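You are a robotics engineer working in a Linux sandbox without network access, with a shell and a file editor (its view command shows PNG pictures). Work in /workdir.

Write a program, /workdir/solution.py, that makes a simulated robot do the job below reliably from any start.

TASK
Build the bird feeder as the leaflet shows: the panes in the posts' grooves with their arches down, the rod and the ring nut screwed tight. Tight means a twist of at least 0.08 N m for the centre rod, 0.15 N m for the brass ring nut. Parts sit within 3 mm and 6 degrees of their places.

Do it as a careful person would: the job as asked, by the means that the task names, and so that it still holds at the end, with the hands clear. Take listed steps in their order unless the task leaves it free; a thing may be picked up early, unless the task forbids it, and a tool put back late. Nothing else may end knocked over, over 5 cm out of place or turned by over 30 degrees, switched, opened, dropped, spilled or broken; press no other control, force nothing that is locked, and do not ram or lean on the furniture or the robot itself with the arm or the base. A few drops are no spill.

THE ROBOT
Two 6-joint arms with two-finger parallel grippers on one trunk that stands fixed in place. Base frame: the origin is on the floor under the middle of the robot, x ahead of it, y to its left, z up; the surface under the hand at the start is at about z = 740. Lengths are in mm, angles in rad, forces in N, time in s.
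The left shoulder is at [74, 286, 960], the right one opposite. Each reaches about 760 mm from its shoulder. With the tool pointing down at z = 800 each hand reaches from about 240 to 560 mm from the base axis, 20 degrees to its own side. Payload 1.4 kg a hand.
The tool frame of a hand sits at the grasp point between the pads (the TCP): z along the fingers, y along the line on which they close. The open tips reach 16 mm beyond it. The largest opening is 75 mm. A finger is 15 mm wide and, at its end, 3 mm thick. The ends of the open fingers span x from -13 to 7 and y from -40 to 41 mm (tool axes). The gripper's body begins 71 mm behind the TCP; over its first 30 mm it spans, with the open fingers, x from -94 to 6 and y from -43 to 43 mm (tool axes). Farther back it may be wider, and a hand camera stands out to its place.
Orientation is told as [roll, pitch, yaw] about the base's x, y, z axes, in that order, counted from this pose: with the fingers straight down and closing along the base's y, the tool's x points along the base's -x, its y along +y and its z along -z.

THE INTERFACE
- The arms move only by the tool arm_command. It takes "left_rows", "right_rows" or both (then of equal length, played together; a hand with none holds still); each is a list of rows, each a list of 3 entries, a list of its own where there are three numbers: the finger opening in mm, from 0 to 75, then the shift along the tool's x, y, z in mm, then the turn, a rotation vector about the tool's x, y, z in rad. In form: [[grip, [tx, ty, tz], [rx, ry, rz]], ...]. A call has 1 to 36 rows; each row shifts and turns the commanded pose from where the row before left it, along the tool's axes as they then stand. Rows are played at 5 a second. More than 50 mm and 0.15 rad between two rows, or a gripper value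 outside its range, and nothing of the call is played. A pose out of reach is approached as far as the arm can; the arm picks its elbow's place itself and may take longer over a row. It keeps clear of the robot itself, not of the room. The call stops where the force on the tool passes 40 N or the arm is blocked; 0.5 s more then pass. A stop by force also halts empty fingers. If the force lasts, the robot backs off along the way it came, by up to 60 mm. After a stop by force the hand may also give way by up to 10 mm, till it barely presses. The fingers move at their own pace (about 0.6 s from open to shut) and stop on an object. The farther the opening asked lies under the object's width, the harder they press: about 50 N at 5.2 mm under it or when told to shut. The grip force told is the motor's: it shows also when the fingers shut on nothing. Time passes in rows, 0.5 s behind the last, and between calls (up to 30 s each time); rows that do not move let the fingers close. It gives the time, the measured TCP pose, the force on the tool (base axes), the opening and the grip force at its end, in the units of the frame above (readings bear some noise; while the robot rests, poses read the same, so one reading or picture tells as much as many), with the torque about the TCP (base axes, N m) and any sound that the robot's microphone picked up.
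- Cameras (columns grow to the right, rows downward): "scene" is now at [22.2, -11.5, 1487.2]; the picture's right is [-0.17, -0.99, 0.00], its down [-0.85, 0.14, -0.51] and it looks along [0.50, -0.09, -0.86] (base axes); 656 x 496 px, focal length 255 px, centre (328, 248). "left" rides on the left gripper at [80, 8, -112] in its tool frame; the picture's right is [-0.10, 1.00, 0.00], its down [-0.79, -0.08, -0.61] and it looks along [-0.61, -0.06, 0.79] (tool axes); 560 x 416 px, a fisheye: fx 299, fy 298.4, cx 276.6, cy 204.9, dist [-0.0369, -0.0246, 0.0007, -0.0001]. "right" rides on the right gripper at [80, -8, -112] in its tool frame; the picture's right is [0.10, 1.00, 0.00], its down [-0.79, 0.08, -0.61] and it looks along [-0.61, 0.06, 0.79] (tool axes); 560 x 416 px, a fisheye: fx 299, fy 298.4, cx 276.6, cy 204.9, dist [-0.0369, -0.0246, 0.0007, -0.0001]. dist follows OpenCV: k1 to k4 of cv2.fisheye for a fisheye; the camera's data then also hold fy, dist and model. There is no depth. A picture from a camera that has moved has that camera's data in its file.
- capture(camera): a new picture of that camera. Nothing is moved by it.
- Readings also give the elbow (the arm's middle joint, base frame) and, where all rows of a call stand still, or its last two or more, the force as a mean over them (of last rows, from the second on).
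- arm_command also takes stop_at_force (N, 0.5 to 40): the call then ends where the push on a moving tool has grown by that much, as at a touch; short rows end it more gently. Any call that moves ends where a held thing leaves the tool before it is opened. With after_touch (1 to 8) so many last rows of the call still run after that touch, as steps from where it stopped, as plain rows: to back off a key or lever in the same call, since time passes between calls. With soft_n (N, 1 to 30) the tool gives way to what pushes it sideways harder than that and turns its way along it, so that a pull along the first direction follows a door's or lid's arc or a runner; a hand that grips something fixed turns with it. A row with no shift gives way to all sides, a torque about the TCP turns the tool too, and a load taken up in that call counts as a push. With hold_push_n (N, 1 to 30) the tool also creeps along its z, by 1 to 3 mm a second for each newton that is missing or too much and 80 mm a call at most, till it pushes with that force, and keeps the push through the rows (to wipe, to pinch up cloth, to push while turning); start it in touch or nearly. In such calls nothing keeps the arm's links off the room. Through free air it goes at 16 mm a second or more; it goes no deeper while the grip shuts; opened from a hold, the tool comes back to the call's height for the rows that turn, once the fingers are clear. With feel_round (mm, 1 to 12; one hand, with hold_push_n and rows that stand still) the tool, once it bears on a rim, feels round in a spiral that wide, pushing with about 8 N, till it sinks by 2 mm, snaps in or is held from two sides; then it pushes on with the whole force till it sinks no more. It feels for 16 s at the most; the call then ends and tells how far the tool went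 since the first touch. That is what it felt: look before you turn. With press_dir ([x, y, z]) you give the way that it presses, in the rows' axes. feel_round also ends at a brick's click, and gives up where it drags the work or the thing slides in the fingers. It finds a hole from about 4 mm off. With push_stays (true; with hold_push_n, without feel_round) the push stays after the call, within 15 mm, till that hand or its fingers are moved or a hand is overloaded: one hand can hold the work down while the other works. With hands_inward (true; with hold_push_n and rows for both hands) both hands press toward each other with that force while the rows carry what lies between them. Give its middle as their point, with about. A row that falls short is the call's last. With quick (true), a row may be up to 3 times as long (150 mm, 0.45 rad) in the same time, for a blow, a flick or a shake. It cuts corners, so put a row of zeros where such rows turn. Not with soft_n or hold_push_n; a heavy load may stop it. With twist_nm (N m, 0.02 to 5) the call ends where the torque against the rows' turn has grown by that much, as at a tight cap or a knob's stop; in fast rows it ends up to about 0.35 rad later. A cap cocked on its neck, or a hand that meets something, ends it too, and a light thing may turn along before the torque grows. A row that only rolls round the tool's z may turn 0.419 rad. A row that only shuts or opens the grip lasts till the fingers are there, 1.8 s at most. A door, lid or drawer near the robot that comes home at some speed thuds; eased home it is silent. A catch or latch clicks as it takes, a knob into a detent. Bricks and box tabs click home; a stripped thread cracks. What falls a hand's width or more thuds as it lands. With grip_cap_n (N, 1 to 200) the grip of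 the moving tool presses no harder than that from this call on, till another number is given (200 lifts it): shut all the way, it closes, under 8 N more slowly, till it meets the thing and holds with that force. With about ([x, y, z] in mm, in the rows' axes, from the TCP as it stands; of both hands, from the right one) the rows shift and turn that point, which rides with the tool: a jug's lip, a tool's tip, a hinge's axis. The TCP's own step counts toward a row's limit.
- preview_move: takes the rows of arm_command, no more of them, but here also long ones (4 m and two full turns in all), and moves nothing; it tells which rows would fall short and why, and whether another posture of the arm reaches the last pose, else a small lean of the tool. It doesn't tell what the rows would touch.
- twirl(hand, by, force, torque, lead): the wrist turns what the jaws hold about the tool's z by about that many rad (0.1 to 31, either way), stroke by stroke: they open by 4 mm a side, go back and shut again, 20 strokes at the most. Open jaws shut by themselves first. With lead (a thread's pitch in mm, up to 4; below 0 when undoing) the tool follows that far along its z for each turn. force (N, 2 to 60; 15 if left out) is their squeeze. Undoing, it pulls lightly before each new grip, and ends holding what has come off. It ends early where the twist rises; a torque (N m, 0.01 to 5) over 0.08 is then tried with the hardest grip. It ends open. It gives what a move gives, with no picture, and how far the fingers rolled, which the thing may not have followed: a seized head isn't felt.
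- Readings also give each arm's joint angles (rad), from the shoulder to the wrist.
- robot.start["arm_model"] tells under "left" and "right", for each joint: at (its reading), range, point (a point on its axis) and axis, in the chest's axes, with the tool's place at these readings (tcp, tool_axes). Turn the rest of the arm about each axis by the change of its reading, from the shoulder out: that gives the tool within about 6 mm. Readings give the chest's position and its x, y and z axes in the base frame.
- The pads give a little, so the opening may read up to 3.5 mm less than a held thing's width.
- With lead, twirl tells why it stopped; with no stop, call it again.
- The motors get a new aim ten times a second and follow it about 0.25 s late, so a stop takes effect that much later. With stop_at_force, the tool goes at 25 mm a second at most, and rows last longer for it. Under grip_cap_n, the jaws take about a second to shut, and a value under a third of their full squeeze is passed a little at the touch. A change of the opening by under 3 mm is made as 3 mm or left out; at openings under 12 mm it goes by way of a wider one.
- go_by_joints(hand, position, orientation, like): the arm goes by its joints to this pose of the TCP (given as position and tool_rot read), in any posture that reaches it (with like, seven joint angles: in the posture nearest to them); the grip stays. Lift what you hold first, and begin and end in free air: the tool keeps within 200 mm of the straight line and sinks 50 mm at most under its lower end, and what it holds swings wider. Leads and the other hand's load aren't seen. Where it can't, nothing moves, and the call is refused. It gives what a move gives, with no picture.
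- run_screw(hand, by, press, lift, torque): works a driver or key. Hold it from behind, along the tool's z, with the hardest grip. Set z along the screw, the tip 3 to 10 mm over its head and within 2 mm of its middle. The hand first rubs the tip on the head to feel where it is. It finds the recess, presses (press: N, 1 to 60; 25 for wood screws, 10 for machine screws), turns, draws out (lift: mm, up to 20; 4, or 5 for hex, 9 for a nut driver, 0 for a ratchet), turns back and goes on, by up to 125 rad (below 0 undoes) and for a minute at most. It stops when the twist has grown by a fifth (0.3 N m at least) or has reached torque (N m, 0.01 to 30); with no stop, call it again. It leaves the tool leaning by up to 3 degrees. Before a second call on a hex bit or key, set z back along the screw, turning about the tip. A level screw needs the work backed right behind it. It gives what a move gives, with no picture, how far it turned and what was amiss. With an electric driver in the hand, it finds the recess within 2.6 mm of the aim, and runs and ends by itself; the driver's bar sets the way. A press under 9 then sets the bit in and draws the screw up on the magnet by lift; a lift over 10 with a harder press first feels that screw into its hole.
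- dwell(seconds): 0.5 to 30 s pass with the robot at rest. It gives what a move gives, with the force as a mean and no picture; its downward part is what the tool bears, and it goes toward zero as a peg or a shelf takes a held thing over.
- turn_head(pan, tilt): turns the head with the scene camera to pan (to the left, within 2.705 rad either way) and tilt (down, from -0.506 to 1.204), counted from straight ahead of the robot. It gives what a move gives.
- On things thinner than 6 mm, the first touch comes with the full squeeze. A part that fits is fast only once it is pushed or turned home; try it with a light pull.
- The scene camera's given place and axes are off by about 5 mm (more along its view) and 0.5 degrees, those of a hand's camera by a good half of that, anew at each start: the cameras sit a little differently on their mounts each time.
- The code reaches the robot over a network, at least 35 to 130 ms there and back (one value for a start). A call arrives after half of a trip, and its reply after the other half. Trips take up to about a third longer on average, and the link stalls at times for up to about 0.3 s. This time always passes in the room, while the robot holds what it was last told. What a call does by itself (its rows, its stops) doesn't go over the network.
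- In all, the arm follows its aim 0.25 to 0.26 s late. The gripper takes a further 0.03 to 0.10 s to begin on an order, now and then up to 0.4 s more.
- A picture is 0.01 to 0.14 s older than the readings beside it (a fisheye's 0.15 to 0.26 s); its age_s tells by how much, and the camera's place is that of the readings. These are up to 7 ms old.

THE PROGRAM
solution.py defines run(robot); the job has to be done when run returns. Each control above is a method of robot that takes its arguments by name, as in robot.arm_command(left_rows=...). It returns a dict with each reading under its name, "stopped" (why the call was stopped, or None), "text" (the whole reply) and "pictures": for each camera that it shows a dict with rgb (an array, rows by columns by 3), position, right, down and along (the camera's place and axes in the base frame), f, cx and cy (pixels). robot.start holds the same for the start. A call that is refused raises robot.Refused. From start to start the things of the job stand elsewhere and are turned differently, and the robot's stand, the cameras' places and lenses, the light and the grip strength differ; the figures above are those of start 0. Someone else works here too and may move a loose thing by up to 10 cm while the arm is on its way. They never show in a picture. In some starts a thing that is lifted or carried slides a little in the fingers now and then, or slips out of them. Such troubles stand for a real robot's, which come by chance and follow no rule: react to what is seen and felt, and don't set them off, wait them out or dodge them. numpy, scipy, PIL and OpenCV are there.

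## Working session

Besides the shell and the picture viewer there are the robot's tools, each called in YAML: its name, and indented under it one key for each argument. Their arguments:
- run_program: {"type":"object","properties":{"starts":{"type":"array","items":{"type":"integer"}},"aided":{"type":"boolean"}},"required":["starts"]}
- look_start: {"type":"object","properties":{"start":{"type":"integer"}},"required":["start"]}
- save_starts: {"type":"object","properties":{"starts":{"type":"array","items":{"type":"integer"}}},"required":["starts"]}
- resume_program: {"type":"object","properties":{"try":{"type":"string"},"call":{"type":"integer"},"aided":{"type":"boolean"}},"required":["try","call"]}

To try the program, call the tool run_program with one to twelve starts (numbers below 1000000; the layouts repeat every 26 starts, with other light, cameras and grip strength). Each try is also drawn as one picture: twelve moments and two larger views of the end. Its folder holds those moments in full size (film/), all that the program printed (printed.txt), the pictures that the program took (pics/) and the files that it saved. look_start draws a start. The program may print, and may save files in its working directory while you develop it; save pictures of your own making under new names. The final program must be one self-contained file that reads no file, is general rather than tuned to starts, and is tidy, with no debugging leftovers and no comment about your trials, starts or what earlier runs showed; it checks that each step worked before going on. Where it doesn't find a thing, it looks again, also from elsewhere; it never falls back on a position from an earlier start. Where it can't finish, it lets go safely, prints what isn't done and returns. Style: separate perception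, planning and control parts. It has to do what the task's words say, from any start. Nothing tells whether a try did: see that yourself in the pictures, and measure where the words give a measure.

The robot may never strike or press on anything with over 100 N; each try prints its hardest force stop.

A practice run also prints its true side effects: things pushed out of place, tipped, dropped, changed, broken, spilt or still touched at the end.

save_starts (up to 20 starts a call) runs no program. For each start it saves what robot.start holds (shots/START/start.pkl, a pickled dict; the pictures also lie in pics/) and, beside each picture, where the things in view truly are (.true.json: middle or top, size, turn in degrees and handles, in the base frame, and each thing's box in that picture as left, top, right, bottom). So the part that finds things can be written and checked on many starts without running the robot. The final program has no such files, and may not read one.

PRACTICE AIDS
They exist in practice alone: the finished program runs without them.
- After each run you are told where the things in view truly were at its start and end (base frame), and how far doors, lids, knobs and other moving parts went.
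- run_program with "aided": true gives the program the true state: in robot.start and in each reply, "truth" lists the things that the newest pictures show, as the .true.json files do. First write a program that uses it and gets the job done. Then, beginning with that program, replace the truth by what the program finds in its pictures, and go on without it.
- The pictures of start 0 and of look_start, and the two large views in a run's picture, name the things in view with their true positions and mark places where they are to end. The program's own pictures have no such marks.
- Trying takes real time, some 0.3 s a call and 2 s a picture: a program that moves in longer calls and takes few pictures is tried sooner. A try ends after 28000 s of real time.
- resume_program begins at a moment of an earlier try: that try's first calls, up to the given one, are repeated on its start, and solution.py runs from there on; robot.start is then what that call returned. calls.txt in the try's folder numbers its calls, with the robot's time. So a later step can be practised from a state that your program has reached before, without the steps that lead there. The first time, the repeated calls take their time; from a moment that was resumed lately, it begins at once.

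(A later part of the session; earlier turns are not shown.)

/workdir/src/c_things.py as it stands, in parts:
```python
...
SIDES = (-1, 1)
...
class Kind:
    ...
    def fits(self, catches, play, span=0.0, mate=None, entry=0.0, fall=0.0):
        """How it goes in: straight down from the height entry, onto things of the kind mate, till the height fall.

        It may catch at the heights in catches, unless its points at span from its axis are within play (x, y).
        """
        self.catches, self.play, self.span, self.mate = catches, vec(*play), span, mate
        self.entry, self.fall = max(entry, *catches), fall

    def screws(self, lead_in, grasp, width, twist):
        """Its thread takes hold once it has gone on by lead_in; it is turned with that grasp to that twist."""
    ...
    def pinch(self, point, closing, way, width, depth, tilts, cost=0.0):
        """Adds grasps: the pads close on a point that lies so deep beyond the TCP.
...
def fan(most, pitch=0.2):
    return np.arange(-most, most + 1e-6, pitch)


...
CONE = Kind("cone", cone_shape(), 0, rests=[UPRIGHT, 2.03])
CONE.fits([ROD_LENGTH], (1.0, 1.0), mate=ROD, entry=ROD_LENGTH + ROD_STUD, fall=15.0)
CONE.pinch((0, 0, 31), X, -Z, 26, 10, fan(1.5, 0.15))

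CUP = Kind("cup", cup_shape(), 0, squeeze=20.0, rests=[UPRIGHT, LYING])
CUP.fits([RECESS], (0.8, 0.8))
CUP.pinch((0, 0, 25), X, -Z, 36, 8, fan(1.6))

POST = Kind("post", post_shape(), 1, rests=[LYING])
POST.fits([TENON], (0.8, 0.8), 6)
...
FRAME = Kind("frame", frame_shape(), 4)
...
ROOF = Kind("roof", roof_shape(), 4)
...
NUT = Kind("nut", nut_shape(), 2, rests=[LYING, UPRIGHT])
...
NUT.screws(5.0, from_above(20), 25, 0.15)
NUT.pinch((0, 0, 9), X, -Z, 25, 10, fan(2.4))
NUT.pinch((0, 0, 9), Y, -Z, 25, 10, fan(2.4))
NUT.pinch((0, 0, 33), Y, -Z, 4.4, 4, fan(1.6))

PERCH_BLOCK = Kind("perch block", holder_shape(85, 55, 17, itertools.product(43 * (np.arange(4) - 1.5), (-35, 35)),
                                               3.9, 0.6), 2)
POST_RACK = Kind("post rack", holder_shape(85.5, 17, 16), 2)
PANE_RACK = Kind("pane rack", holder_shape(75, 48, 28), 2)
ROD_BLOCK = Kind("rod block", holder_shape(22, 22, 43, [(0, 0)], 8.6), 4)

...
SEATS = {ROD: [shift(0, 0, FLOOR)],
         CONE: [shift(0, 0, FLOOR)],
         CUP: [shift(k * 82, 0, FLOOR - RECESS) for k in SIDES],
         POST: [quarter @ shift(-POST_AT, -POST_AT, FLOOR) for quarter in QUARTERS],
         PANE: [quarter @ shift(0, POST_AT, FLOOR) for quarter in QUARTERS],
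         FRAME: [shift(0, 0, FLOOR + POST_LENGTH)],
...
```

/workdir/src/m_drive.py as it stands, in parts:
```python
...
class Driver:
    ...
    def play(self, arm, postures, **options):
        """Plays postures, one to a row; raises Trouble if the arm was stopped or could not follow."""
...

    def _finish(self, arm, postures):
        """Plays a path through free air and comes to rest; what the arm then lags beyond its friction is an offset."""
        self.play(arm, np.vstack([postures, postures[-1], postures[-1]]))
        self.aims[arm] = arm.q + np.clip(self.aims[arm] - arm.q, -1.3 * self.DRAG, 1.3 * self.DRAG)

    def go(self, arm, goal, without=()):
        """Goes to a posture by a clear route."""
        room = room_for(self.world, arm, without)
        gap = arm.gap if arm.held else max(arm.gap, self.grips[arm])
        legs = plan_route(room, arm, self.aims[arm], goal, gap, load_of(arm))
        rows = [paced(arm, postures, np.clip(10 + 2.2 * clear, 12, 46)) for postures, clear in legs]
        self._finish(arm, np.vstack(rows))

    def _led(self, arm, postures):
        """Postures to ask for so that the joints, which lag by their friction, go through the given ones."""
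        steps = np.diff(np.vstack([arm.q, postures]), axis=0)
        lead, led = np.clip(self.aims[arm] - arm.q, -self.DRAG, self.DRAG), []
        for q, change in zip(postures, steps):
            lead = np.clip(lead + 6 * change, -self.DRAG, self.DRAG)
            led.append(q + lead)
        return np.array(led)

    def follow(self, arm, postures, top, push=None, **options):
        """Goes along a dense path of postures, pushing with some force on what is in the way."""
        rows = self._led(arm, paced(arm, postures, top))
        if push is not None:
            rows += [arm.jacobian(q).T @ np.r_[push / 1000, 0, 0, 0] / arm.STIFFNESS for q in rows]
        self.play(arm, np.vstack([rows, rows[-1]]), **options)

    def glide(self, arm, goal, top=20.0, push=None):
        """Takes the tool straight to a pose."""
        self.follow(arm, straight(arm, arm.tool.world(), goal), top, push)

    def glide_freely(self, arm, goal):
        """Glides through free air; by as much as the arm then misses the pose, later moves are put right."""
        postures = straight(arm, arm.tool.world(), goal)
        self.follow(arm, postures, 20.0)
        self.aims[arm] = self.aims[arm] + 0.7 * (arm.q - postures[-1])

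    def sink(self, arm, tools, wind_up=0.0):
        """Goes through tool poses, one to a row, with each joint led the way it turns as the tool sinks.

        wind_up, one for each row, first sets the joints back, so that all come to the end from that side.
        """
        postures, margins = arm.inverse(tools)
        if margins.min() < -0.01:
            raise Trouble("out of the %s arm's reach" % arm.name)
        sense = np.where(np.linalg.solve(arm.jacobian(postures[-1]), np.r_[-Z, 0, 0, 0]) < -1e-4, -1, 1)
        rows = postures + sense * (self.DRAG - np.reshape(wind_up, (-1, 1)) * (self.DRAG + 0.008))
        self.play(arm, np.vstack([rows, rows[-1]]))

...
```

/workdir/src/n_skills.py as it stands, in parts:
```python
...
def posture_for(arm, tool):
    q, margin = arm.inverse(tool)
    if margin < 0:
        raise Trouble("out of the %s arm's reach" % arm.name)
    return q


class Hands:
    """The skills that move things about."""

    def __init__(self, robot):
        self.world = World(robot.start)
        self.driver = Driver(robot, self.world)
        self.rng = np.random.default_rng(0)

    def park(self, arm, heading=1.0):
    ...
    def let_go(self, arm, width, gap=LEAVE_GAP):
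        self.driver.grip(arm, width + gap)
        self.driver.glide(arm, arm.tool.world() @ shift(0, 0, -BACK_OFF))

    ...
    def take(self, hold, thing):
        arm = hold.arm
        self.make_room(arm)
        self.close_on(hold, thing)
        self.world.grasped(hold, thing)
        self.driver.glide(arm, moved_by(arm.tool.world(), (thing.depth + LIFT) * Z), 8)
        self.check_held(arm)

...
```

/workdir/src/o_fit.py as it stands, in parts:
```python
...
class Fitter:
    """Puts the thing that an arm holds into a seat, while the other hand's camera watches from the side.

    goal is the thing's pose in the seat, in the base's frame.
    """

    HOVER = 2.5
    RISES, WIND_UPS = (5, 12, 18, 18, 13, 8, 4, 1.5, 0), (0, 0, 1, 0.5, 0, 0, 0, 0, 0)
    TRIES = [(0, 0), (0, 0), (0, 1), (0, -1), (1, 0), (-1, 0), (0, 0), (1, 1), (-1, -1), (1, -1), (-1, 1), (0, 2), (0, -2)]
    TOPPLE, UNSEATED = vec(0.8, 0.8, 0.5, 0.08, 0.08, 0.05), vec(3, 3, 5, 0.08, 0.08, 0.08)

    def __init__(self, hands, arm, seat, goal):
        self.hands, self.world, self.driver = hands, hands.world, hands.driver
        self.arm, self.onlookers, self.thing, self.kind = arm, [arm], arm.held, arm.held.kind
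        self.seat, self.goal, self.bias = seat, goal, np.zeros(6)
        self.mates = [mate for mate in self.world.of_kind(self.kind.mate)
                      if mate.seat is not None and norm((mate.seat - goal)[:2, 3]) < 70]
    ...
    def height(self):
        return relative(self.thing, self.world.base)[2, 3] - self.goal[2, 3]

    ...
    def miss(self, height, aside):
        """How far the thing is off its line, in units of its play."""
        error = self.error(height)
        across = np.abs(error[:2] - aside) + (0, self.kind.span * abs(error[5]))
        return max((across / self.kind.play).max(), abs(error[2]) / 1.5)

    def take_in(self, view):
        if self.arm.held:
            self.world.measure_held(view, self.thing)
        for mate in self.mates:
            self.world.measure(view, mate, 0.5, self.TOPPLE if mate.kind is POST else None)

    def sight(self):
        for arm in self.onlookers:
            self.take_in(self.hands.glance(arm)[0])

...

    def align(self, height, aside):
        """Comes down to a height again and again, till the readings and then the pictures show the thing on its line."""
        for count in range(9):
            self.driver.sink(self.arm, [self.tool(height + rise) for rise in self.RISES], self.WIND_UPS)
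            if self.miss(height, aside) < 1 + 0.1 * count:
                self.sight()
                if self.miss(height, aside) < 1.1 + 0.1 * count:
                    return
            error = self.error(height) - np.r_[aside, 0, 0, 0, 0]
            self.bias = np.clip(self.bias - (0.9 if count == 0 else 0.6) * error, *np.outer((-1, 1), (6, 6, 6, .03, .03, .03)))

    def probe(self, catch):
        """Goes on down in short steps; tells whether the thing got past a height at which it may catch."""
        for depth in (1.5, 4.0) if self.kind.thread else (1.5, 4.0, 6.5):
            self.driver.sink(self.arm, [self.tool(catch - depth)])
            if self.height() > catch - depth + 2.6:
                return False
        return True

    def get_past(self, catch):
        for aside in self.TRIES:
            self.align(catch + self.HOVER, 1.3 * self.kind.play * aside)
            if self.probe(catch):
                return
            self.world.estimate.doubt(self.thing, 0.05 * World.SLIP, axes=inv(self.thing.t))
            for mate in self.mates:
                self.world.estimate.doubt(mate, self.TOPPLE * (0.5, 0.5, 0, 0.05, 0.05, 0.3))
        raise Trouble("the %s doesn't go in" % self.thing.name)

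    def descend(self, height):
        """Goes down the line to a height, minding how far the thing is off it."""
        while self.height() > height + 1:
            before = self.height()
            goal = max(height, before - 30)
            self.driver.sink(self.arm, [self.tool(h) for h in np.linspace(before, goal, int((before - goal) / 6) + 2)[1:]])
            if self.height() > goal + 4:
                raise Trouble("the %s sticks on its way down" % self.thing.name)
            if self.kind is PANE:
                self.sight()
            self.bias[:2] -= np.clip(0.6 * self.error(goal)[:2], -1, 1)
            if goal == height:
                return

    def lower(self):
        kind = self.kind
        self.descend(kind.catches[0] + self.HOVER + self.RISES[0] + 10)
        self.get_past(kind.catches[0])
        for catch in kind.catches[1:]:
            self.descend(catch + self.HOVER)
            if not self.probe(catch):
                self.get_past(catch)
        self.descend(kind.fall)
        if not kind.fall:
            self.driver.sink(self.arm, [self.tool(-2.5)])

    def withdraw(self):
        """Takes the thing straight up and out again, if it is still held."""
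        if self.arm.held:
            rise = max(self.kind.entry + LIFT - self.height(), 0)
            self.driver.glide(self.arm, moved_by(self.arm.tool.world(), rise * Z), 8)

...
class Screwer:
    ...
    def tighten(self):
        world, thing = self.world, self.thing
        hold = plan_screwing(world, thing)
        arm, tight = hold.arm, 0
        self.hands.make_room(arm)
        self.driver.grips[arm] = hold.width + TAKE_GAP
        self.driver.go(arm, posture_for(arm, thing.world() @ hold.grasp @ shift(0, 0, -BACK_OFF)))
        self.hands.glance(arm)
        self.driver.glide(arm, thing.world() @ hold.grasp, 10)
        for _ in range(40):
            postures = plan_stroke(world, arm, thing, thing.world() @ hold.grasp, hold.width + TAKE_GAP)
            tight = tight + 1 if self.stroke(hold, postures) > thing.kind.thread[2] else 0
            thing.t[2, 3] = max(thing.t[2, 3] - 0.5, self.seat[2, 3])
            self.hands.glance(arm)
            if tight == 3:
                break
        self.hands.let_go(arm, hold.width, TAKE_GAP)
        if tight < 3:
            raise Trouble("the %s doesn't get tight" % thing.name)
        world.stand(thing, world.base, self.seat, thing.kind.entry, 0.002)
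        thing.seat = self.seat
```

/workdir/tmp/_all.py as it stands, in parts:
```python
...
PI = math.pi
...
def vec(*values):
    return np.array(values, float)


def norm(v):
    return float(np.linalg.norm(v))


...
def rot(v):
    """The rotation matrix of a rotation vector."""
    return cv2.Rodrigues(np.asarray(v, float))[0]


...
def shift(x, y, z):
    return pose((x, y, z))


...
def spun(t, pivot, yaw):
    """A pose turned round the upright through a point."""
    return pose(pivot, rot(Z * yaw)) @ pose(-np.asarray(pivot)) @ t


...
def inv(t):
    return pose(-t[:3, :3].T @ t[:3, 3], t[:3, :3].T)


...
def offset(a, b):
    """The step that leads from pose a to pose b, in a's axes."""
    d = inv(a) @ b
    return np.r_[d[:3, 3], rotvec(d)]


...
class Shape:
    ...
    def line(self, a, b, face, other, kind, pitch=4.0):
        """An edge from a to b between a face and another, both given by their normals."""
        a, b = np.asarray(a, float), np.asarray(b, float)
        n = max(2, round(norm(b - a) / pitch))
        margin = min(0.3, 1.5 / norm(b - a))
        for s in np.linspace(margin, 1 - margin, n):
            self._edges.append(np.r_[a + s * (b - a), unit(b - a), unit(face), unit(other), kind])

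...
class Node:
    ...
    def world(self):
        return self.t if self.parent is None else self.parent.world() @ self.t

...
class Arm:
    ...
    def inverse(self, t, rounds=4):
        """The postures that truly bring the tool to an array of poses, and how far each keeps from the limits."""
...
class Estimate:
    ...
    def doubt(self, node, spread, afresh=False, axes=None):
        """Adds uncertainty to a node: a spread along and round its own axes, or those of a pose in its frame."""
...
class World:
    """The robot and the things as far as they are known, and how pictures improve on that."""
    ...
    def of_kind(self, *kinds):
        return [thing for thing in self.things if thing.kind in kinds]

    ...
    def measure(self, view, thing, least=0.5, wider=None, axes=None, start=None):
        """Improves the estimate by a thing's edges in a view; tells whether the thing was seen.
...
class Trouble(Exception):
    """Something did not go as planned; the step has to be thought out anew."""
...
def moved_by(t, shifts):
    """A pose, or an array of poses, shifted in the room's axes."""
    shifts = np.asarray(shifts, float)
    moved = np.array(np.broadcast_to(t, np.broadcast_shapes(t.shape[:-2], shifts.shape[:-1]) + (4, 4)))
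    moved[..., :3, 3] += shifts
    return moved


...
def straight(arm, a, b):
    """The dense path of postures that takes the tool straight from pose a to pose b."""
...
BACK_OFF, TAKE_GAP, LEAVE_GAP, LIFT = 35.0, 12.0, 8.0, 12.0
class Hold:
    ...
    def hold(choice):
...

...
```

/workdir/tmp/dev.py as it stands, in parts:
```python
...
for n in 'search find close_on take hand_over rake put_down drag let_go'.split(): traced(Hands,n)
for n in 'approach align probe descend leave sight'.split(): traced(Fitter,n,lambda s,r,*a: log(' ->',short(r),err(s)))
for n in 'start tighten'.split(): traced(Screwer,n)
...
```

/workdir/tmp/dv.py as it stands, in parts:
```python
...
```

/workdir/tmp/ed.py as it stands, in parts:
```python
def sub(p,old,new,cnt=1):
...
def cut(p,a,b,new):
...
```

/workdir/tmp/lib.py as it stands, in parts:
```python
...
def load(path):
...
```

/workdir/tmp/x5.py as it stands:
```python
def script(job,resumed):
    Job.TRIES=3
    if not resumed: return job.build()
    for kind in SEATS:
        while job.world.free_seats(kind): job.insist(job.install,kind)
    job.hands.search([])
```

View /workdir/tmp/o.png

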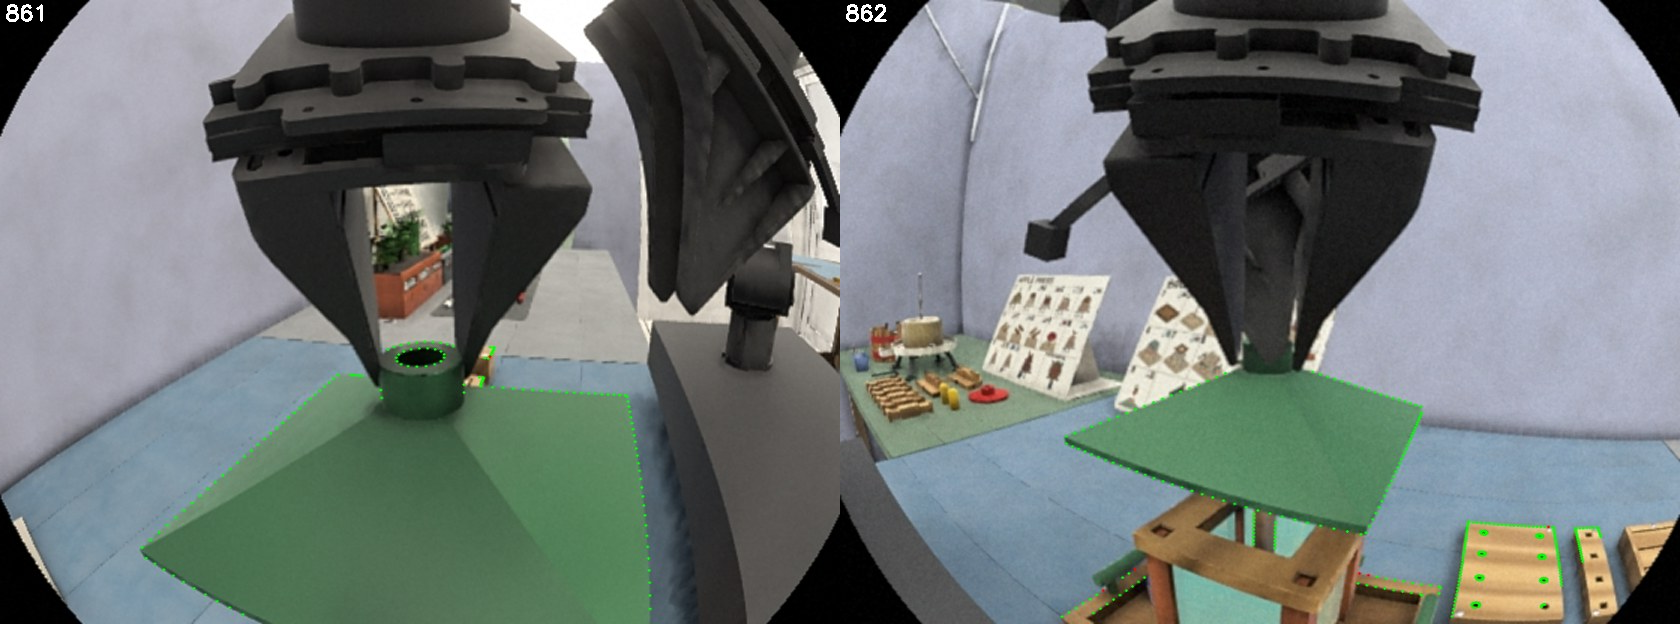

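```bash
cd /workdir/tmp; cat > e.py <<'E'
from ed import *
# driver
cut('src/m_drive.py','    def _finish(','    def go(','''    def _finish(self, arm, postures):
        """Plays a path through free air and comes to rest; what the arm then lags beyond its friction is an offset."""
        lead = self._led(arm, postures, 1.0)[-1] - postures[-1]
        self.play(arm, np.vstack([postures, postures[-1], postures[-1]]))
        self.aims[arm] = arm.q + np.clip(self.aims[arm] - arm.q, lead - 0.6 * self.DRAG, lead + 0.6 * self.DRAG)

''')
sub('src/m_drive.py','def _led(self, arm, postures):','def _led(self, arm, postures, gain=6.0):')
sub('src/m_drive.py','lead + 6 * change','lead + gain * change')
cut('src/m_drive.py','    def glide_freely(','    def sink(','''    def glide_freely(self, arm, goal, top=20.0):
        """Glides through free air; by as much as the arm misses the pose, this move and later ones are put right."""
        for _ in range(2):
            postures = straight(arm, arm.tool.world(), goal)
            self.follow(arm, postures, top)
            self.aims[arm] = self.aims[arm] + 0.7 * (arm.q - postures[-1])
            if norm((arm.tool.world() - goal)[:3, 3]) < 4:
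                return

''')
sub('src/n_skills.py','''class Hands:''','''def backed_off(arm, tool):
    """A pose drawn back along the tool's z, as far as the arm's reach allows."""
    tools = np.array([tool @ shift(0, 0, -back) for back in np.linspace(0, BACK_OFF, 8)])
    within = np.r_[True, arm.inverse(tools[1:])[1] > 0.01, False]
    return tools[within.argmin() - 1]


class Hands:''')
sub('src/n_skills.py','self.driver.glide(arm, arm.tool.world() @ shift(0, 0, -BACK_OFF))','self.driver.glide(arm, backed_off(arm, arm.tool.world()))')
sub('src/n_skills.py','self.driver.glide(arm, moved_by(arm.tool.world(), (thing.depth + LIFT) * Z), 8)','self.driver.glide_freely(arm, moved_by(arm.tool.world(), (thing.depth + LIFT) * Z), 8)')
sub('src/o_fit.py','posture_for(arm, thing.world() @ hold.grasp @ shift(0, 0, -BACK_OFF))','posture_for(arm, backed_off(arm, thing.world() @ hold.grasp))')
# fitter
sub('src/o_fit.py','''        for mate in self.mates:
            self.world.measure(view, mate, 0.5, self.TOPPLE if mate.kind is POST else None)
''','''        for mark in self.marks + self.mates:
            self.world.measure(view, mark, 0.5, self.TOPPLE if mark.kind is POST else None)
''')
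sub('src/o_fit.py','''< 70]
''','''< 70]
        self.marks = [mark for mark in self.world.of_kind(FRAME, ROOF) if mark.seat is not None]
''')
sub('src/o_fit.py','TRIES = [(0, 0), (0, 0), (0, 1), (0, -1), (1, 0), (-1, 0), (0, 0), (1, 1), (-1, -1), (1, -1), (-1, 1), (0, 2), (0, -2)]','TRIES = [(0, 0), (0, 0), (0, 1), (0, -1), (1, 0), (-1, 0)]')
cut('src/o_fit.py','    def align(','    def descend(','''    def align(self, height, aside):
        """Comes down to a height again and again, till the readings and then the pictures show the thing on its line."""
        for count in range(9):
            self.driver.sink(self.arm, [self.tool(height + rise) for rise in self.RISES], self.WIND_UPS)
            if self.miss(height, aside) < 1 + 0.1 * count or count % 4 == 3:
                self.sight()
                if self.miss(height, aside) < 1.1 + 0.1 * count:
                    return
            error = self.error(height) - np.r_[aside, 0, 0, 0, 0]
            self.bias = np.clip(self.bias - (0.9 if count == 0 else 0.6) * error, -self.MOST_BIAS, self.MOST_BIAS)
        if self.miss(height, aside) > 4:
            raise Trouble("the %s doesn't come onto its line" % self.thing.name)

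    def probe(self, catch):
        """Goes on down in short steps; tells whether the thing got past a height at which it may catch."""
        for depth in (1.5, 4.0) if self.kind.thread else (1.5, 4.0, 6.5):
            self.driver.sink(self.arm, [self.tool(catch - depth)])
            if self.height() > catch - depth + 2.6:
                return False
        return True

    def stir(self, catch, radius):
        """Slides the thing round in a small circle on what it has caught on; tells whether it then goes on down."""
        tool, middle = self.tool(catch - 4), self.thing.world()[:3, 3]
        swing = radius / max(self.kind.span, 30) if self.kind.span else 0.0
        tools = [moved_by(spun(tool, middle, swing * math.sin(2 * a)), radius * vec(math.cos(a), math.sin(a), 0))
                 for a in np.linspace(0, 2 * PI, 13)]
        self.driver.follow(self.arm, self.arm.inverse([tool] + tools + [tool])[0], 1.5)
        self.driver.sink(self.arm, [self.tool(catch - 5)])
        return self.height() < catch - 2

    def get_past(self, catch):
        """Goes down past a height at which the thing may catch; tells whether it did."""
        if self.height() > catch + self.HOVER + 4:
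            self.descend(catch + self.HOVER)
        return self.probe(catch) or (self.kind.mate is not POST and any(self.stir(catch, r) for r in (1.0, 1.8, 2.6)))

''')
cut('src/o_fit.py','    def lower(','    def withdraw(','''    def lower(self):
        kind = self.kind
        self.descend(kind.hover + self.HOVER + self.RISES[0] + 10)
        for aside in self.TRIES:
            self.align(kind.hover + self.HOVER, 1.3 * kind.play * aside)
            if all(self.get_past(catch) for catch in kind.catches):
                self.descend(kind.fall)
                return kind.fall or self.driver.sink(self.arm, [self.tool(-2.5)])
            self.world.estimate.doubt(self.thing, 0.05 * World.SLIP, axes=inv(self.thing.t))
            for mate in self.mates:
                self.world.estimate.doubt(mate, self.TOPPLE * (0.5, 0.5, 0, 0.05, 0.05, 0.3))
            self.driver.glide(self.arm, moved_by(self.arm.tool.world(), (kind.hover + 8 - self.height()) * Z), 8)
            self.sight()
        raise Trouble("the %s doesn't go in" % self.thing.name)

''')
sub('src/o_fit.py','''                return kind.fall or self.driver.sink(self.arm, [self.tool(-2.5)])
''','''                if not kind.fall:
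                    self.driver.sink(self.arm, [self.tool(-2.5)])
                return
''')
sub('src/o_fit.py','    HOVER = 2.5\n','    HOVER, MOST_BIAS = 2.5, vec(8, 8, 8, 0.04, 0.04, 0.04)\n')
sub('src/c_things.py','''        self.entry, self.fall = max(entry, *catches), fall
''','''        self.entry, self.fall = max(entry, *catches), fall
        self.hover = self.entry if mate is not None and mate.thread else catches[0]
''')
sub('src/c_things.py','''        It may catch at the heights in catches, unless its points at span from its axis are within play (x, y).
''','''        It may catch at the heights in catches, unless its points at span from its axis are within play (x, y).
        It is lined up at the height hover, where it is still free to move.
''')
# more grasps
sub('src/c_things.py','''CONE.pinch((0, 0, 31), X, -Z, 26, 10, fan(1.5, 0.15))
''','''CONE.pinch((0, 0, 31), X, -Z, 26, 10, fan(1.5, 0.15))
CONE.pinch((0, 0, 33), X, -Z, 26, 12.5, fan(1.2, 0.15), 0.8)
''')
sub('src/c_things.py','''CUP.pinch((0, 0, 25), X, -Z, 36, 8, fan(1.6))
''','''CUP.pinch((0, 0, 25), X, -Z, 36, 8, fan(1.6))
CUP.pinch((0, 0, 29), X, -Z, 36, 12.5, fan(1.2, 0.15), 0.8)
''')
cut('src/c_things.py','NUT.pinch((0, 0, 9), X','\nPERCH_BLOCK','''NUT.pinch((0, 0, 9), Y, -Z, 25, 10, fan(2.4))
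NUT.pinch((0, 0, 33), Y, -Z, 4.4, 4, fan(1.6))
for roll in (-0.35, 0, 0.35):
    NUT.pinch((0, 0, 9), rot(Z * roll) @ X, -Z, 25, 10, fan(2.4), abs(roll))
    NUT.pinch((0, 0, 9), rot(Z * roll) @ X, rot(Z * roll) @ Y, 25, 12.5, fan(1.0), 0.5 + abs(roll))
for side in SIDES:
    NUT.pinch((0, 0, 22), side * Z, Y, 44, 13, fan(1.0), 1.5)
''')
sub('tmp/dev.py',"'approach align probe descend leave sight'","'approach align probe stir descend leave'")
E
python3 e.py; cd ..; cat > tmp/lg.sh <<'E'
#!/bin/bash
# lg.sh RUN FROM TO [extra exclude]
awk -v a=$2 -v b=$3 '$1+0>=a && $1+0<=b' /workdir/runs/$1/dev.txt | grep -v "fit \(post rack\|pane rack\|perch block\|rod block\)\|glide off" | grep -v "${4:-XXXX}" | sed -E 's/^ *([0-9]+) +[0-9.]+ +/\1 /; s/ +/ /g; s/\[ /[/g; s/\.( |\])/\1/g' | cut -c1-120
E
python3 build.py tmp/rec.py tmp/dev.py tmp/x5.py; echo "022_start0 842" > tmp/resume.txt; python3 - <<'E'
import sys; sys.path.insert(0,'/workdir/tmp')
from lib import *
print(NUT.rests[0][0].round(2), len(NUT.grasps)); print([k.hover for k in SEATS])
E
```

```text
[[ 1.   0.   0.   0. ]
 [ 0.   0.  -1.   0. ]
 [ 0.   1.   0.  12.4]
 [ 0.   0.   0.   1. ]] 172
[10.0, 186.0, 10.0, 10.0, 100.0, 10.0, 11.0, 82.0, 20.5, 11.0]
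```

resume_program:
  try: "022_start0"
  call: 842

```text
start 0: the program ran to its end; ended at 2068 s after 276 calls; force stops 0; side effects: feeder rain cap is still touched; picture: runs/023_start0/film.png
truly, at the start (base frame, mm): feeder base middle [517.0, 55.0, 759.0], turned -100.0 degrees; seed cone middle [285.0, -484.0, 759.0], turned 143.0 degrees; grooved post middle [416.0, -266.0, 806.0], turned 90.0 degrees; feeder pane middle [414.0, -364.0, 793.0], turned -90.0 degrees; green perch middle [686.0, -289.0, 745.0], turned 102.0 degrees; grooved post middle [462.0, -266.0, 806.0], turned 90.0 degrees; feeder pane middle [454.0, -364.0, 793.0], turned -90.0 degrees; green perch middle [231.0, -294.0, 745.0], turned 18.0 degrees; grooved post middle [508.0, -266.0, 806.0], turned 90.0 degrees; feeder pane middle [494.0, -364.0, 793.0], turned -90.0 degrees; green perch middle [690.0, -180.0, 745.0], turned 140.0 degrees; grooved post middle [554.0, -266.0, 806.0], turned 90.0 degrees; feeder pane middle [534.0, -364.0, 793.0], turned -90.0 degrees; green perch middle [294.0, -57.0, 745.0], turned -169.0 degrees; top frame middle [324.0, 230.0, 746.0], turned 100.0 degrees; blue water cup middle [692.0, 36.0, 757.0], turned -84.0 degrees
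truly, at the end (base frame, mm): feeder base middle [326.0, 31.0, 759.0], turned -90.0 degrees; feeder pane middle [281.0, 32.0, 814.0], turned 90.0 degrees; green perch middle [325.0, -82.0, 786.0], turned 179.0 degrees; grooved post middle [281.0, -13.0, 815.0], turned 0.0 degrees; green perch middle [325.0, 144.0, 786.0], turned 0.0 degrees; grooved post middle [281.0, 77.0, 815.0], turned -90.0 degrees; green perch middle [242.0, 31.0, 786.0], turned -90.0 degrees; blue water cup middle [325.0, 114.0, 770.0], turned -159.0 degrees; blue water cup middle [325.0, -50.0, 770.0], turned -168.0 degrees; feeder roof middle [326.0, 30.0, 901.0], turned -91.0 degrees; copper washer middle [325.0, 30.0, 936.0], turned 164.0 degrees; centre rod middle [325.0, 31.0, 858.0], turned 1.0 degrees; brass ring nut middle [325.0, 31.0, 964.0], turned 113.0 degrees; press block middle [345.0, 838.0, 752.0], turned 0.0 degrees
Trying again: the fingers shut to 5 mm on the nut
Trying again: the fingers shut to 5 mm on the nut
<run_path>.Trouble: the fingers shut to 32 mm on the nut
calls 1118 sim 2068 wait 1711 cpu 23
```

```bash
cd /workdir; tmp/lg.sh 023_start0 842 1200 " fit" | cut -c1-110 | head -190
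```

```text
842 install roof
842 bring roof ([0 0 137])
842 take left[-5 -2 59]z[0.52 0.22 -0.83] roof
843 close_on left[-5 -2 59]z[0.52 0.22 -0.83] roof
848 grip (0,200.00) left tcp[457.6 515.3 807 ] gap25.5 F 50.2 M -0.05 -0.03
851 approach
855 -> None h 84.5 err[-7.41 -6.71][8 46 -3] bias[0 0 0]
855 descend 99.50
855 -> None h 84.5 err[-7.41 -6.71][8 46 -3] bias[0 0 0]
855 align 84.50 [0 0]
862 -> None h 84.0 err[-0.19 0.98][2 5 -0] bias[-0.1 -0.7 -0.4]
862 descend 59.50
863 -> None h 57.1 err[1.42 0.15][-0 2 -2] bias[-0.9 -0.8 -0.4]
863 probe 57.00
866 -> True h 49.2 err[0.63 0.8 ][0 2 -0] bias[-0.9 -0.8 -0.4]
866 descend 10.50
868 -> None h 9.1 err[1 0.61][1 0 -1] bias[-1.9 -1.4 -0.4]
868 probe 8.00
871 -> True h 1.1 err[0.52 -0.16][3 -1 -1] bias[-1.9 -1.4 -0.4]
871 descend 0.00
872 -> None h 1.0 err[1.03 0.37][5 -4 -1] bias[-2.6 -1.6 -0.4]
873 leave
873 let_go left 26.50
874 grip (34.50) left tcp[324.4 34.9 936.1] gap34.3 F 0.1 M -0.01 0.02
877 -> None h 0.1 err[0.29 0.78][1 -1 1] bias[-2.6 -1.6 -0.4]
877 CHECKPOINT roof
877 install washer
877 bring washer ([0 0 190.5])
877 find washer left
880 take left[-4 1 20]z[0.46 -0.12 -0.88] washer
880 close_on left[-4 1 20]z[0.46 -0.12 -0.88] washer
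885 grip (0,200.00) left tcp[578.1 263.4 760.5] gap32.6 F 49.9 M -0.01 -0.01
888 approach
892 -> None h 36.9 err[-3.08 -1.73][-15 18 6] bias[0 0 0]
892 descend 38.00
892 -> None h 36.9 err[-3.08 -1.73][-15 18 6] bias[0 0 0]
892 align 23.00 [0 0]
900 -> None h 22.6 err[0.31 -0.24][-1 1 -4] bias[0 -1.3 0.3]
900 probe 20.50
903 -> True h 12.7 err[-0.51 0.14][0 3 -4] bias[0 -1.3 0.3]
903 descend 0.00
904 -> None h 0.6 err[1.09 -0.53][-2 -3 -4] bias[-0.6 -1 0.3]
905 leave
905 let_go left 33.60
906 grip (41.60) left tcp[323.7 34.2 947.5] gap41.8 F 0.1 M 0.01 0.02
909 -> None h 0.6 err[0.88 -0.6 ][-2 3 -0] bias[-0.6 -1 0.3]
909 CHECKPOINT washer
909 install nut
909 bring nut ([0 0 200])
909 find nut left
912 take left[8 13 22]z[-0.72 -0.7 0 ] nut
912 close_on left[8 13 22]z[-0.72 -0.7 0 ] nut
917 grip (0,200.00) left tcp[613.1 391.9 766 ] gap42.5 F 49.7 M 0.02 -0.01
920 hand_over left [1.26 0.41 2.03 -0.4 2.01 -1.26] right[0 1 20]z[-0.07 -0.19 -0.98]
921 close_on right[0 1 20]z[-0.07 -0.19 -0.98] nut
926 grip (0,200.00) right tcp[324.5 -148.4 933.6] gap24.8 F 49.9 M 0.03 0.03
926 let_go left 43.50
927 grip (51.50) left tcp[315 -144.9 943 ] gap51.7 F 0.0 M -0.03 -0.03
929 approach
934 -> None h 24.1 err[0.73 5.03][-0 -2 4] bias[0 0 0]
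934 descend 28.50
934 -> None h 24.1 err[0.73 5.03][-0 -2 4] bias[0 0 0]
934 align 13.50 [0 0]
943 -> None h 14.0 err[-0.73 0.17][4 -4 -4] bias[-1 0.5 0.7]
943 probe 11.00
945 -> True h 7.0 err[-0.09 -0.31][7 -3 -4] bias[-1 0.5 0.7]
945 descend 6.00
946 -> None h 6.9 err[-0.12 -0.18][7 -3 -4] bias[-0.9 0.6 0.7]
946 start [0.2 0.4 206.9]
949 let_go right 25.80
950 grip (33.80) right tcp[326.4 32 964.3] gap33.7 F 0.0 M 0.03 -0.03
951 tighten
955 grip (0,30.00) right tcp[322 33.6 978 ] gap4.8 F 49.9 M 0.04 -0.02
955 TROUBLE the fingers shut to 5 mm on the nut
955 install nut
955 tighten
959 grip (0,30.00) right tcp[322.5 33 977.5] gap4.8 F 30.8 M -0.01 0.03
959 TROUBLE the fingers shut to 5 mm on the nut
959 install nut
959 tighten
963 grip (0,30.00) right tcp[324.4 33.5 960.8] gap25.2 F 27.8 M -0.01 0.03
965 grip (37.00) right tcp[323.4 32.8 960.5] gap37.1 F 0.0 M 0.02 0.02
966 stroke 13 twist 0.082 base yaw 1.564
968 grip (0,30.00) right tcp[326.1 32 962.9] gap25.2 F 26.7 M 0.0 -0.02
970 grip (37.00) right tcp[325.1 33.5 962.5] gap37.4 F 0.2 M 0.01 0.04
971 stroke 13 twist 0.079 base yaw 1.564
973 grip (0,30.00) right tcp[325.1 32.9 961.3] gap25.2 F 29.3 M -0.03 0.0
975 grip (37.00) right tcp[323.3 33 961.3] gap37.1 F 0.1 M 0.0 0.02
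976 stroke 13 twist -0.007 base yaw 1.564
978 grip (0,30.00) right tcp[322.7 33.1 962.5] gap25.5 F 27.4 M 0.0 -0.03
980 grip (37.00) right tcp[323.6 33.3 962 ] gap37.4 F 0.0 M 0.04 0.02
981 stroke 13 twist 0.049 base yaw 1.564
983 grip (0,30.00) right tcp[324 32.8 962.7] gap25.2 F 29.9 M 0.0 0.11
985 grip (37.00) right tcp[322.8 33.1 963.3] gap37.1 F 0.0 M 0.08 0.0
986 stroke 13 twist 0.006 base yaw 1.565
988 grip (0,30.00) right tcp[323.3 33 959.3] gap25.2 F 27.2 M -0.01 -0.05
990 grip (37.00) right tcp[324.4 33.5 960.8] gap37.4 F 0.0 M 0.05 0.02
991 stroke 13 twist 0.068 base yaw 1.565
993 grip (0,30.00) right tcp[323.1 33.2 959.1] gap25.2 F 29.3 M -0.04 0.07
995 grip (37.00) right tcp[322.9 32 959.1] gap37.1 F 0.1 M 0.04 -0.01
996 stroke 13 twist 0.081 base yaw 1.565
998 grip (0,30.00) right tcp[322.5 33 957.7] gap25.5 F 26.7 M 0.02 -0.04
1000 grip (37.00) right tcp[323.2 31.4 957.5] gap37.4 F 0.1 M 0.02 0.0
1001 stroke 13 twist -0.007 base yaw 1.565
1003 grip (0,30.00) right tcp[323.9 32.9 958.7] gap24.8 F 29.7 M -0.07 0.02
1005 grip (37.00) right tcp[322.8 32 958.2] gap37.1 F 0.0 M 0.05 0.0
1006 stroke 13 twist -0.005 base yaw 1.565
1008 grip (0,30.00) right tcp[323.7 33.4 956.3] gap25.5 F 26.6 M -0.02 -0.04
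1010 grip (37.00) right tcp[322.4 32.2 956.1] gap37.4 F 0.1 M -0.03 0.03
1011 stroke 13 twist -0.003 base yaw 1.565
1013 grip (0,30.00) right tcp[322.6 33.4 956.1] gap24.8 F 29.6 M -0.04 0.02
1015 grip (37.00) right tcp[323.1 31.7 956.2] gap36.7 F 0.1 M 0.02 0.02
1016 stroke 13 twist 0.051 base yaw 1.565
1018 grip (0,30.00) right tcp[323.8 33.2 957.3] gap25.5 F 27.2 M -0.02 0.05
1020 grip (37.00) right tcp[323.4 32.5 956.6] gap37.4 F 0.1 M 0.05 -0.01
1021 stroke 13 twist -0.007 base yaw 1.565
1023 grip (0,30.00) right tcp[323.7 33 956.2] gap24.5 F 29.0 M -0.03 0.0
1025 grip (37.00) right tcp[323 33.4 955.8] gap36.7 F 0.1 M 0.01 0.01
1026 stroke 13 twist -0.025 base yaw 1.565
1028 grip (0,30.00) right tcp[323.4 33.2 955.9] gap25.5 F 28.0 M 0.0 -0.03
1030 grip (37.00) right tcp[323.1 32.6 955.8] gap37.4 F 0.0 M 0.06 -0.02
1031 stroke 13 twist -0.014 base yaw 1.565
1033 grip (0,30.00) right tcp[324.1 33.2 956.3] gap24.8 F 28.7 M 0.01 -0.03
1035 grip (37.00) right tcp[322.8 33.1 956.1] gap36.7 F 0.1 M 0.04 -0.01
1036 stroke 13 twist -0.006 base yaw 1.565
1038 grip (0,30.00) right tcp[323.5 32.7 956.1] gap25.5 F 29.5 M 0.0 0.06
1040 grip (37.00) right tcp[322.9 32.4 955.7] gap37.4 F 0.1 M 0.05 0.04
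1041 stroke 13 twist 0.067 base yaw 1.565
1043 grip (0,30.00) right tcp[324.5 33.1 955.6] gap24.8 F 26.1 M -0.02 0.01
1045 grip (37.00) right tcp[323.6 33 955.7] gap36.7 F 0.1 M 0.03 0.08
1046 stroke 13 twist 0.019 base yaw 1.565
1048 grip (0,30.00) right tcp[324 32.7 955.7] gap25.5 F 28.1 M 0.02 0.0
1050 grip (37.00) right tcp[323.2 33.7 955.8] gap37.4 F 0.1 M 0.11 0.02
1051 stroke 13 twist 0.092 base yaw 1.565
1053 grip (0,30.00) right tcp[325.2 32.3 955.6] gap24.8 F 29.4 M 0.03 -0.05
1055 grip (37.00) right tcp[324 33.1 955.9] gap36.7 F 0.0 M 0.08 0.04
1056 stroke 13 twist 0.012 base yaw 1.565
1058 grip (0,30.00) right tcp[323.2 32.8 955.8] gap25.5 F 28.1 M 0.01 -0.04
1060 grip (37.00) right tcp[323.8 32.8 955.2] gap37.4 F 0.1 M -0.01 -0.01
1061 stroke 13 twist 0.013 base yaw 1.565
1063 grip (0,30.00) right tcp[325.9 32.5 956.4] gap24.8 F 30.1 M -0.01 -0.04
1065 grip (37.00) right tcp[323.6 31.7 954.7] gap36.7 F 0.1 M 0.06 -0.01
1066 stroke 13 twist 0.05 base yaw 1.565
1068 grip (0,30.00) right tcp[325.2 32.9 955.9] gap25.2 F 27.8 M -0.01 0.0
1070 grip (37.00) right tcp[324.4 32.7 955.3] gap37.4 F 0.1 M 0.14 0.04
1071 stroke 13 twist 0.122 base yaw 1.565
1073 grip (0,30.00) right tcp[325.3 33 956.2] gap24.8 F 29.3 M 0.0 0.09
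1075 grip (37.00) right tcp[324.3 32.3 955 ] gap36.7 F 0.1 M 0.15 -0.04
1076 stroke 13 twist 0.116 base yaw 1.565
1078 grip (0,30.00) right tcp[324.5 33.3 955.8] gap25.5 F 27.7 M -0.05 0.02
1080 grip (37.00) right tcp[325.2 31.9 955 ] gap37.4 F 0.0 M 0.06 0.05
1081 stroke 13 twist 0.106 base yaw 1.565
1083 grip (0,30.00) right tcp[325.2 32.4 956 ] gap24.8 F 28.6 M 0.0 0.0
1085 grip (37.00) right tcp[324.4 33.2 955.8] gap36.7 F 0.1 M 0.1 0.02
1086 stroke 13 twist 0.113 base yaw 1.565
1088 grip (0,30.00) right tcp[325 32.8 955.7] gap25.5 F 27.3 M 0.02 -0.03
1090 grip (37.00) right tcp[323.5 32.1 955 ] gap37.4 F 0.0 M 0.1 0.02
1091 stroke 13 twist 0.124 base yaw 1.565
1093 grip (0,30.00) right tcp[325.3 32.5 955.8] gap24.8 F 29.3 M 0.01 0.01
1095 grip (37.00) right tcp[324.7 32.7 955.5] gap36.7 F 0.1 M 0.05 0.08
1096 stroke 13 twist 0.114 base yaw 1.565
1098 grip (0,30.00) right tcp[325.2 33.4 956.3] gap25.5 F 27.9 M -0.04 -0.01
1100 grip (37.00) right tcp[322.8 31.3 955.7] gap37.4 F 0.1 M 0.02 0.02
1101 stroke 13 twist -0.013 base yaw 1.565
1103 grip (0,30.00) right tcp[325.4 32.8 955.7] gap24.8 F 28.8 M 0.01 -0.01
1105 grip (37.00) right tcp[324.4 31.6 954.8] gap36.7 F 0.0 M 0.14 0.05
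1106 stroke 13 twist 0.142 base yaw 1.565
1108 grip (0,30.00) right tcp[325.6 33.5 956.2] gap25.5 F 26.6 M 0.0 -0.01
1110 grip (37.00) right tcp[323.7 31.4 955.7] gap37.4 F 0.1 M 0.06 0.06
1111 stroke 13 twist 0.016 base yaw 1.565
1113 grip (0,30.00) right tcp[325.4 33 956 ] gap24.8 F 29.6 M -0.02 -0.01
1115 grip (37.00) right tcp[323.7 30.8 953.5] gap36.7 F 0.1 M 0.1 0.04
1116 stroke 13 twist 0.046 base yaw 1.565
1118 grip (0,30.00) right tcp[324.2 32.4 952.8] gap32.3 F 26.9 M 0.0 -0.01
1118 TROUBLE the fingers shut to 32 mm on the nut
1118 Traceback (most recent call last):
```

```bash
cd /workdir; awk '$1>=946 && $1<=966' runs/023_start0/dev.txt | grep -v "fit .*\(rack\|block\)" | cut -c1-140; python3 tmp/dv.py 023_start0 953 966 1076 1116; cd tmp; python3 - <<'E'
from lib import *
L=load('023_start0')
for i,(n,kw,r,tag) in enumerate(L):
    if i+842 in (952,954,955,964,1069,1074,1079,1104): print(i+842,r['right_joint angles'],r['right_force'],r['right_moment'],r['stopped'],[l for l in r['text'].split('\n') if 'sound' in l or 'short' in l])
E
```

```text
 946 1769.7    -> None h 6.9 err[-0.12 -0.18][ 7. -3. -4.] bias[-0.9  0.6  0.7]
 946 1769.7   start [  0.2   0.4 206.9]
 949 1784.6    let_go right 25.80
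 950 1785.6      grip (33.80) right tcp[326.4  32.  964.3] gap33.7 F 0.0 M 0.03 -0.03
 951 1786.9      glide off [0.6 0.9 3. ] [ 9. -7.  0.]
 951 1786.9   tighten
 954 1795.0     glide off [ 3.   4.2 12. ] [ 44. -33.  -9.]
 955 1796.9     grip (0,30.00) right tcp[322.   33.6 978. ] gap4.8 F 49.9 M 0.04 -0.02
 955 1796.9    TROUBLE the fingers shut to 5 mm on the nut
 955 1796.9  install nut
 955 1796.9   tighten
 958 1800.8     glide off [ 0.8  5.1 11.6] [ 45. -13.  -7.]
 959 1803.4     grip (0,30.00) right tcp[322.5  33.  977.5] gap4.8 F 30.8 M -0.01 0.03
 959 1803.4    TROUBLE the fingers shut to 5 mm on the nut
 959 1803.4  install nut
 959 1803.4   tighten
 962 1807.1     glide off [-0.5 -3.7 -4.6] [-29.  10.  -1.]
 963 1808.5     grip (0,30.00) right tcp[324.4  33.5 960.8] gap25.2 F 27.8 M -0.01 0.03
 965 1812.4     grip (37.00) right tcp[323.4  32.8 960.5] gap37.1 F 0.0 M 0.02 0.02
 966 1815.2    stroke 13 twist 0.082 base yaw 1.564
952 [0.82, 0.702, 0.0, 0.852, 1.501, 1.545, 1.031] [-0.4, -0.8, 0.4] [0.05, -0.09, 0.0] None []
954 [0.815, 0.66, 0.0, 0.923, 1.454, 1.538, 1.044] [-3.3, -4.6, 3.4] [-0.03, 0.03, 0.04] None []
955 [0.813, 0.663, 0.0, 0.925, 1.477, 1.532, 1.047] [-3.4, -2.6, 2.4] [-0.47, 0.01, -0.02] None []
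964 [0.81, 0.511, 0.0, 1.236, 1.361, 1.548, 1.981] [1.3, 2.7, -1.0] [0.01, 0.01, 0.02] None []
1069 [0.812, 0.508, 0.0, 1.258, 1.335, 1.557, 1.965] [2.7, 1.5, 0.3] [0.13, 0.01, 0.14] None []
1074 [0.81, 0.508, 0.0, 1.258, 1.337, 1.553, 1.963] [1.1, 0.9, -0.1] [0.26, -0.11, 0.15] None []
1079 [0.806, 0.504, 0.0, 1.264, 1.332, 1.552, 1.963] [0.7, 0.4, 1.0] [0.17, -0.24, 0.06] None []
1104 [0.81, 0.511, 0.0, 1.253, 1.339, 1.555, 1.955] [0.6, -0.8, 0.3] [0.4, -0.3, 0.14] None []
```

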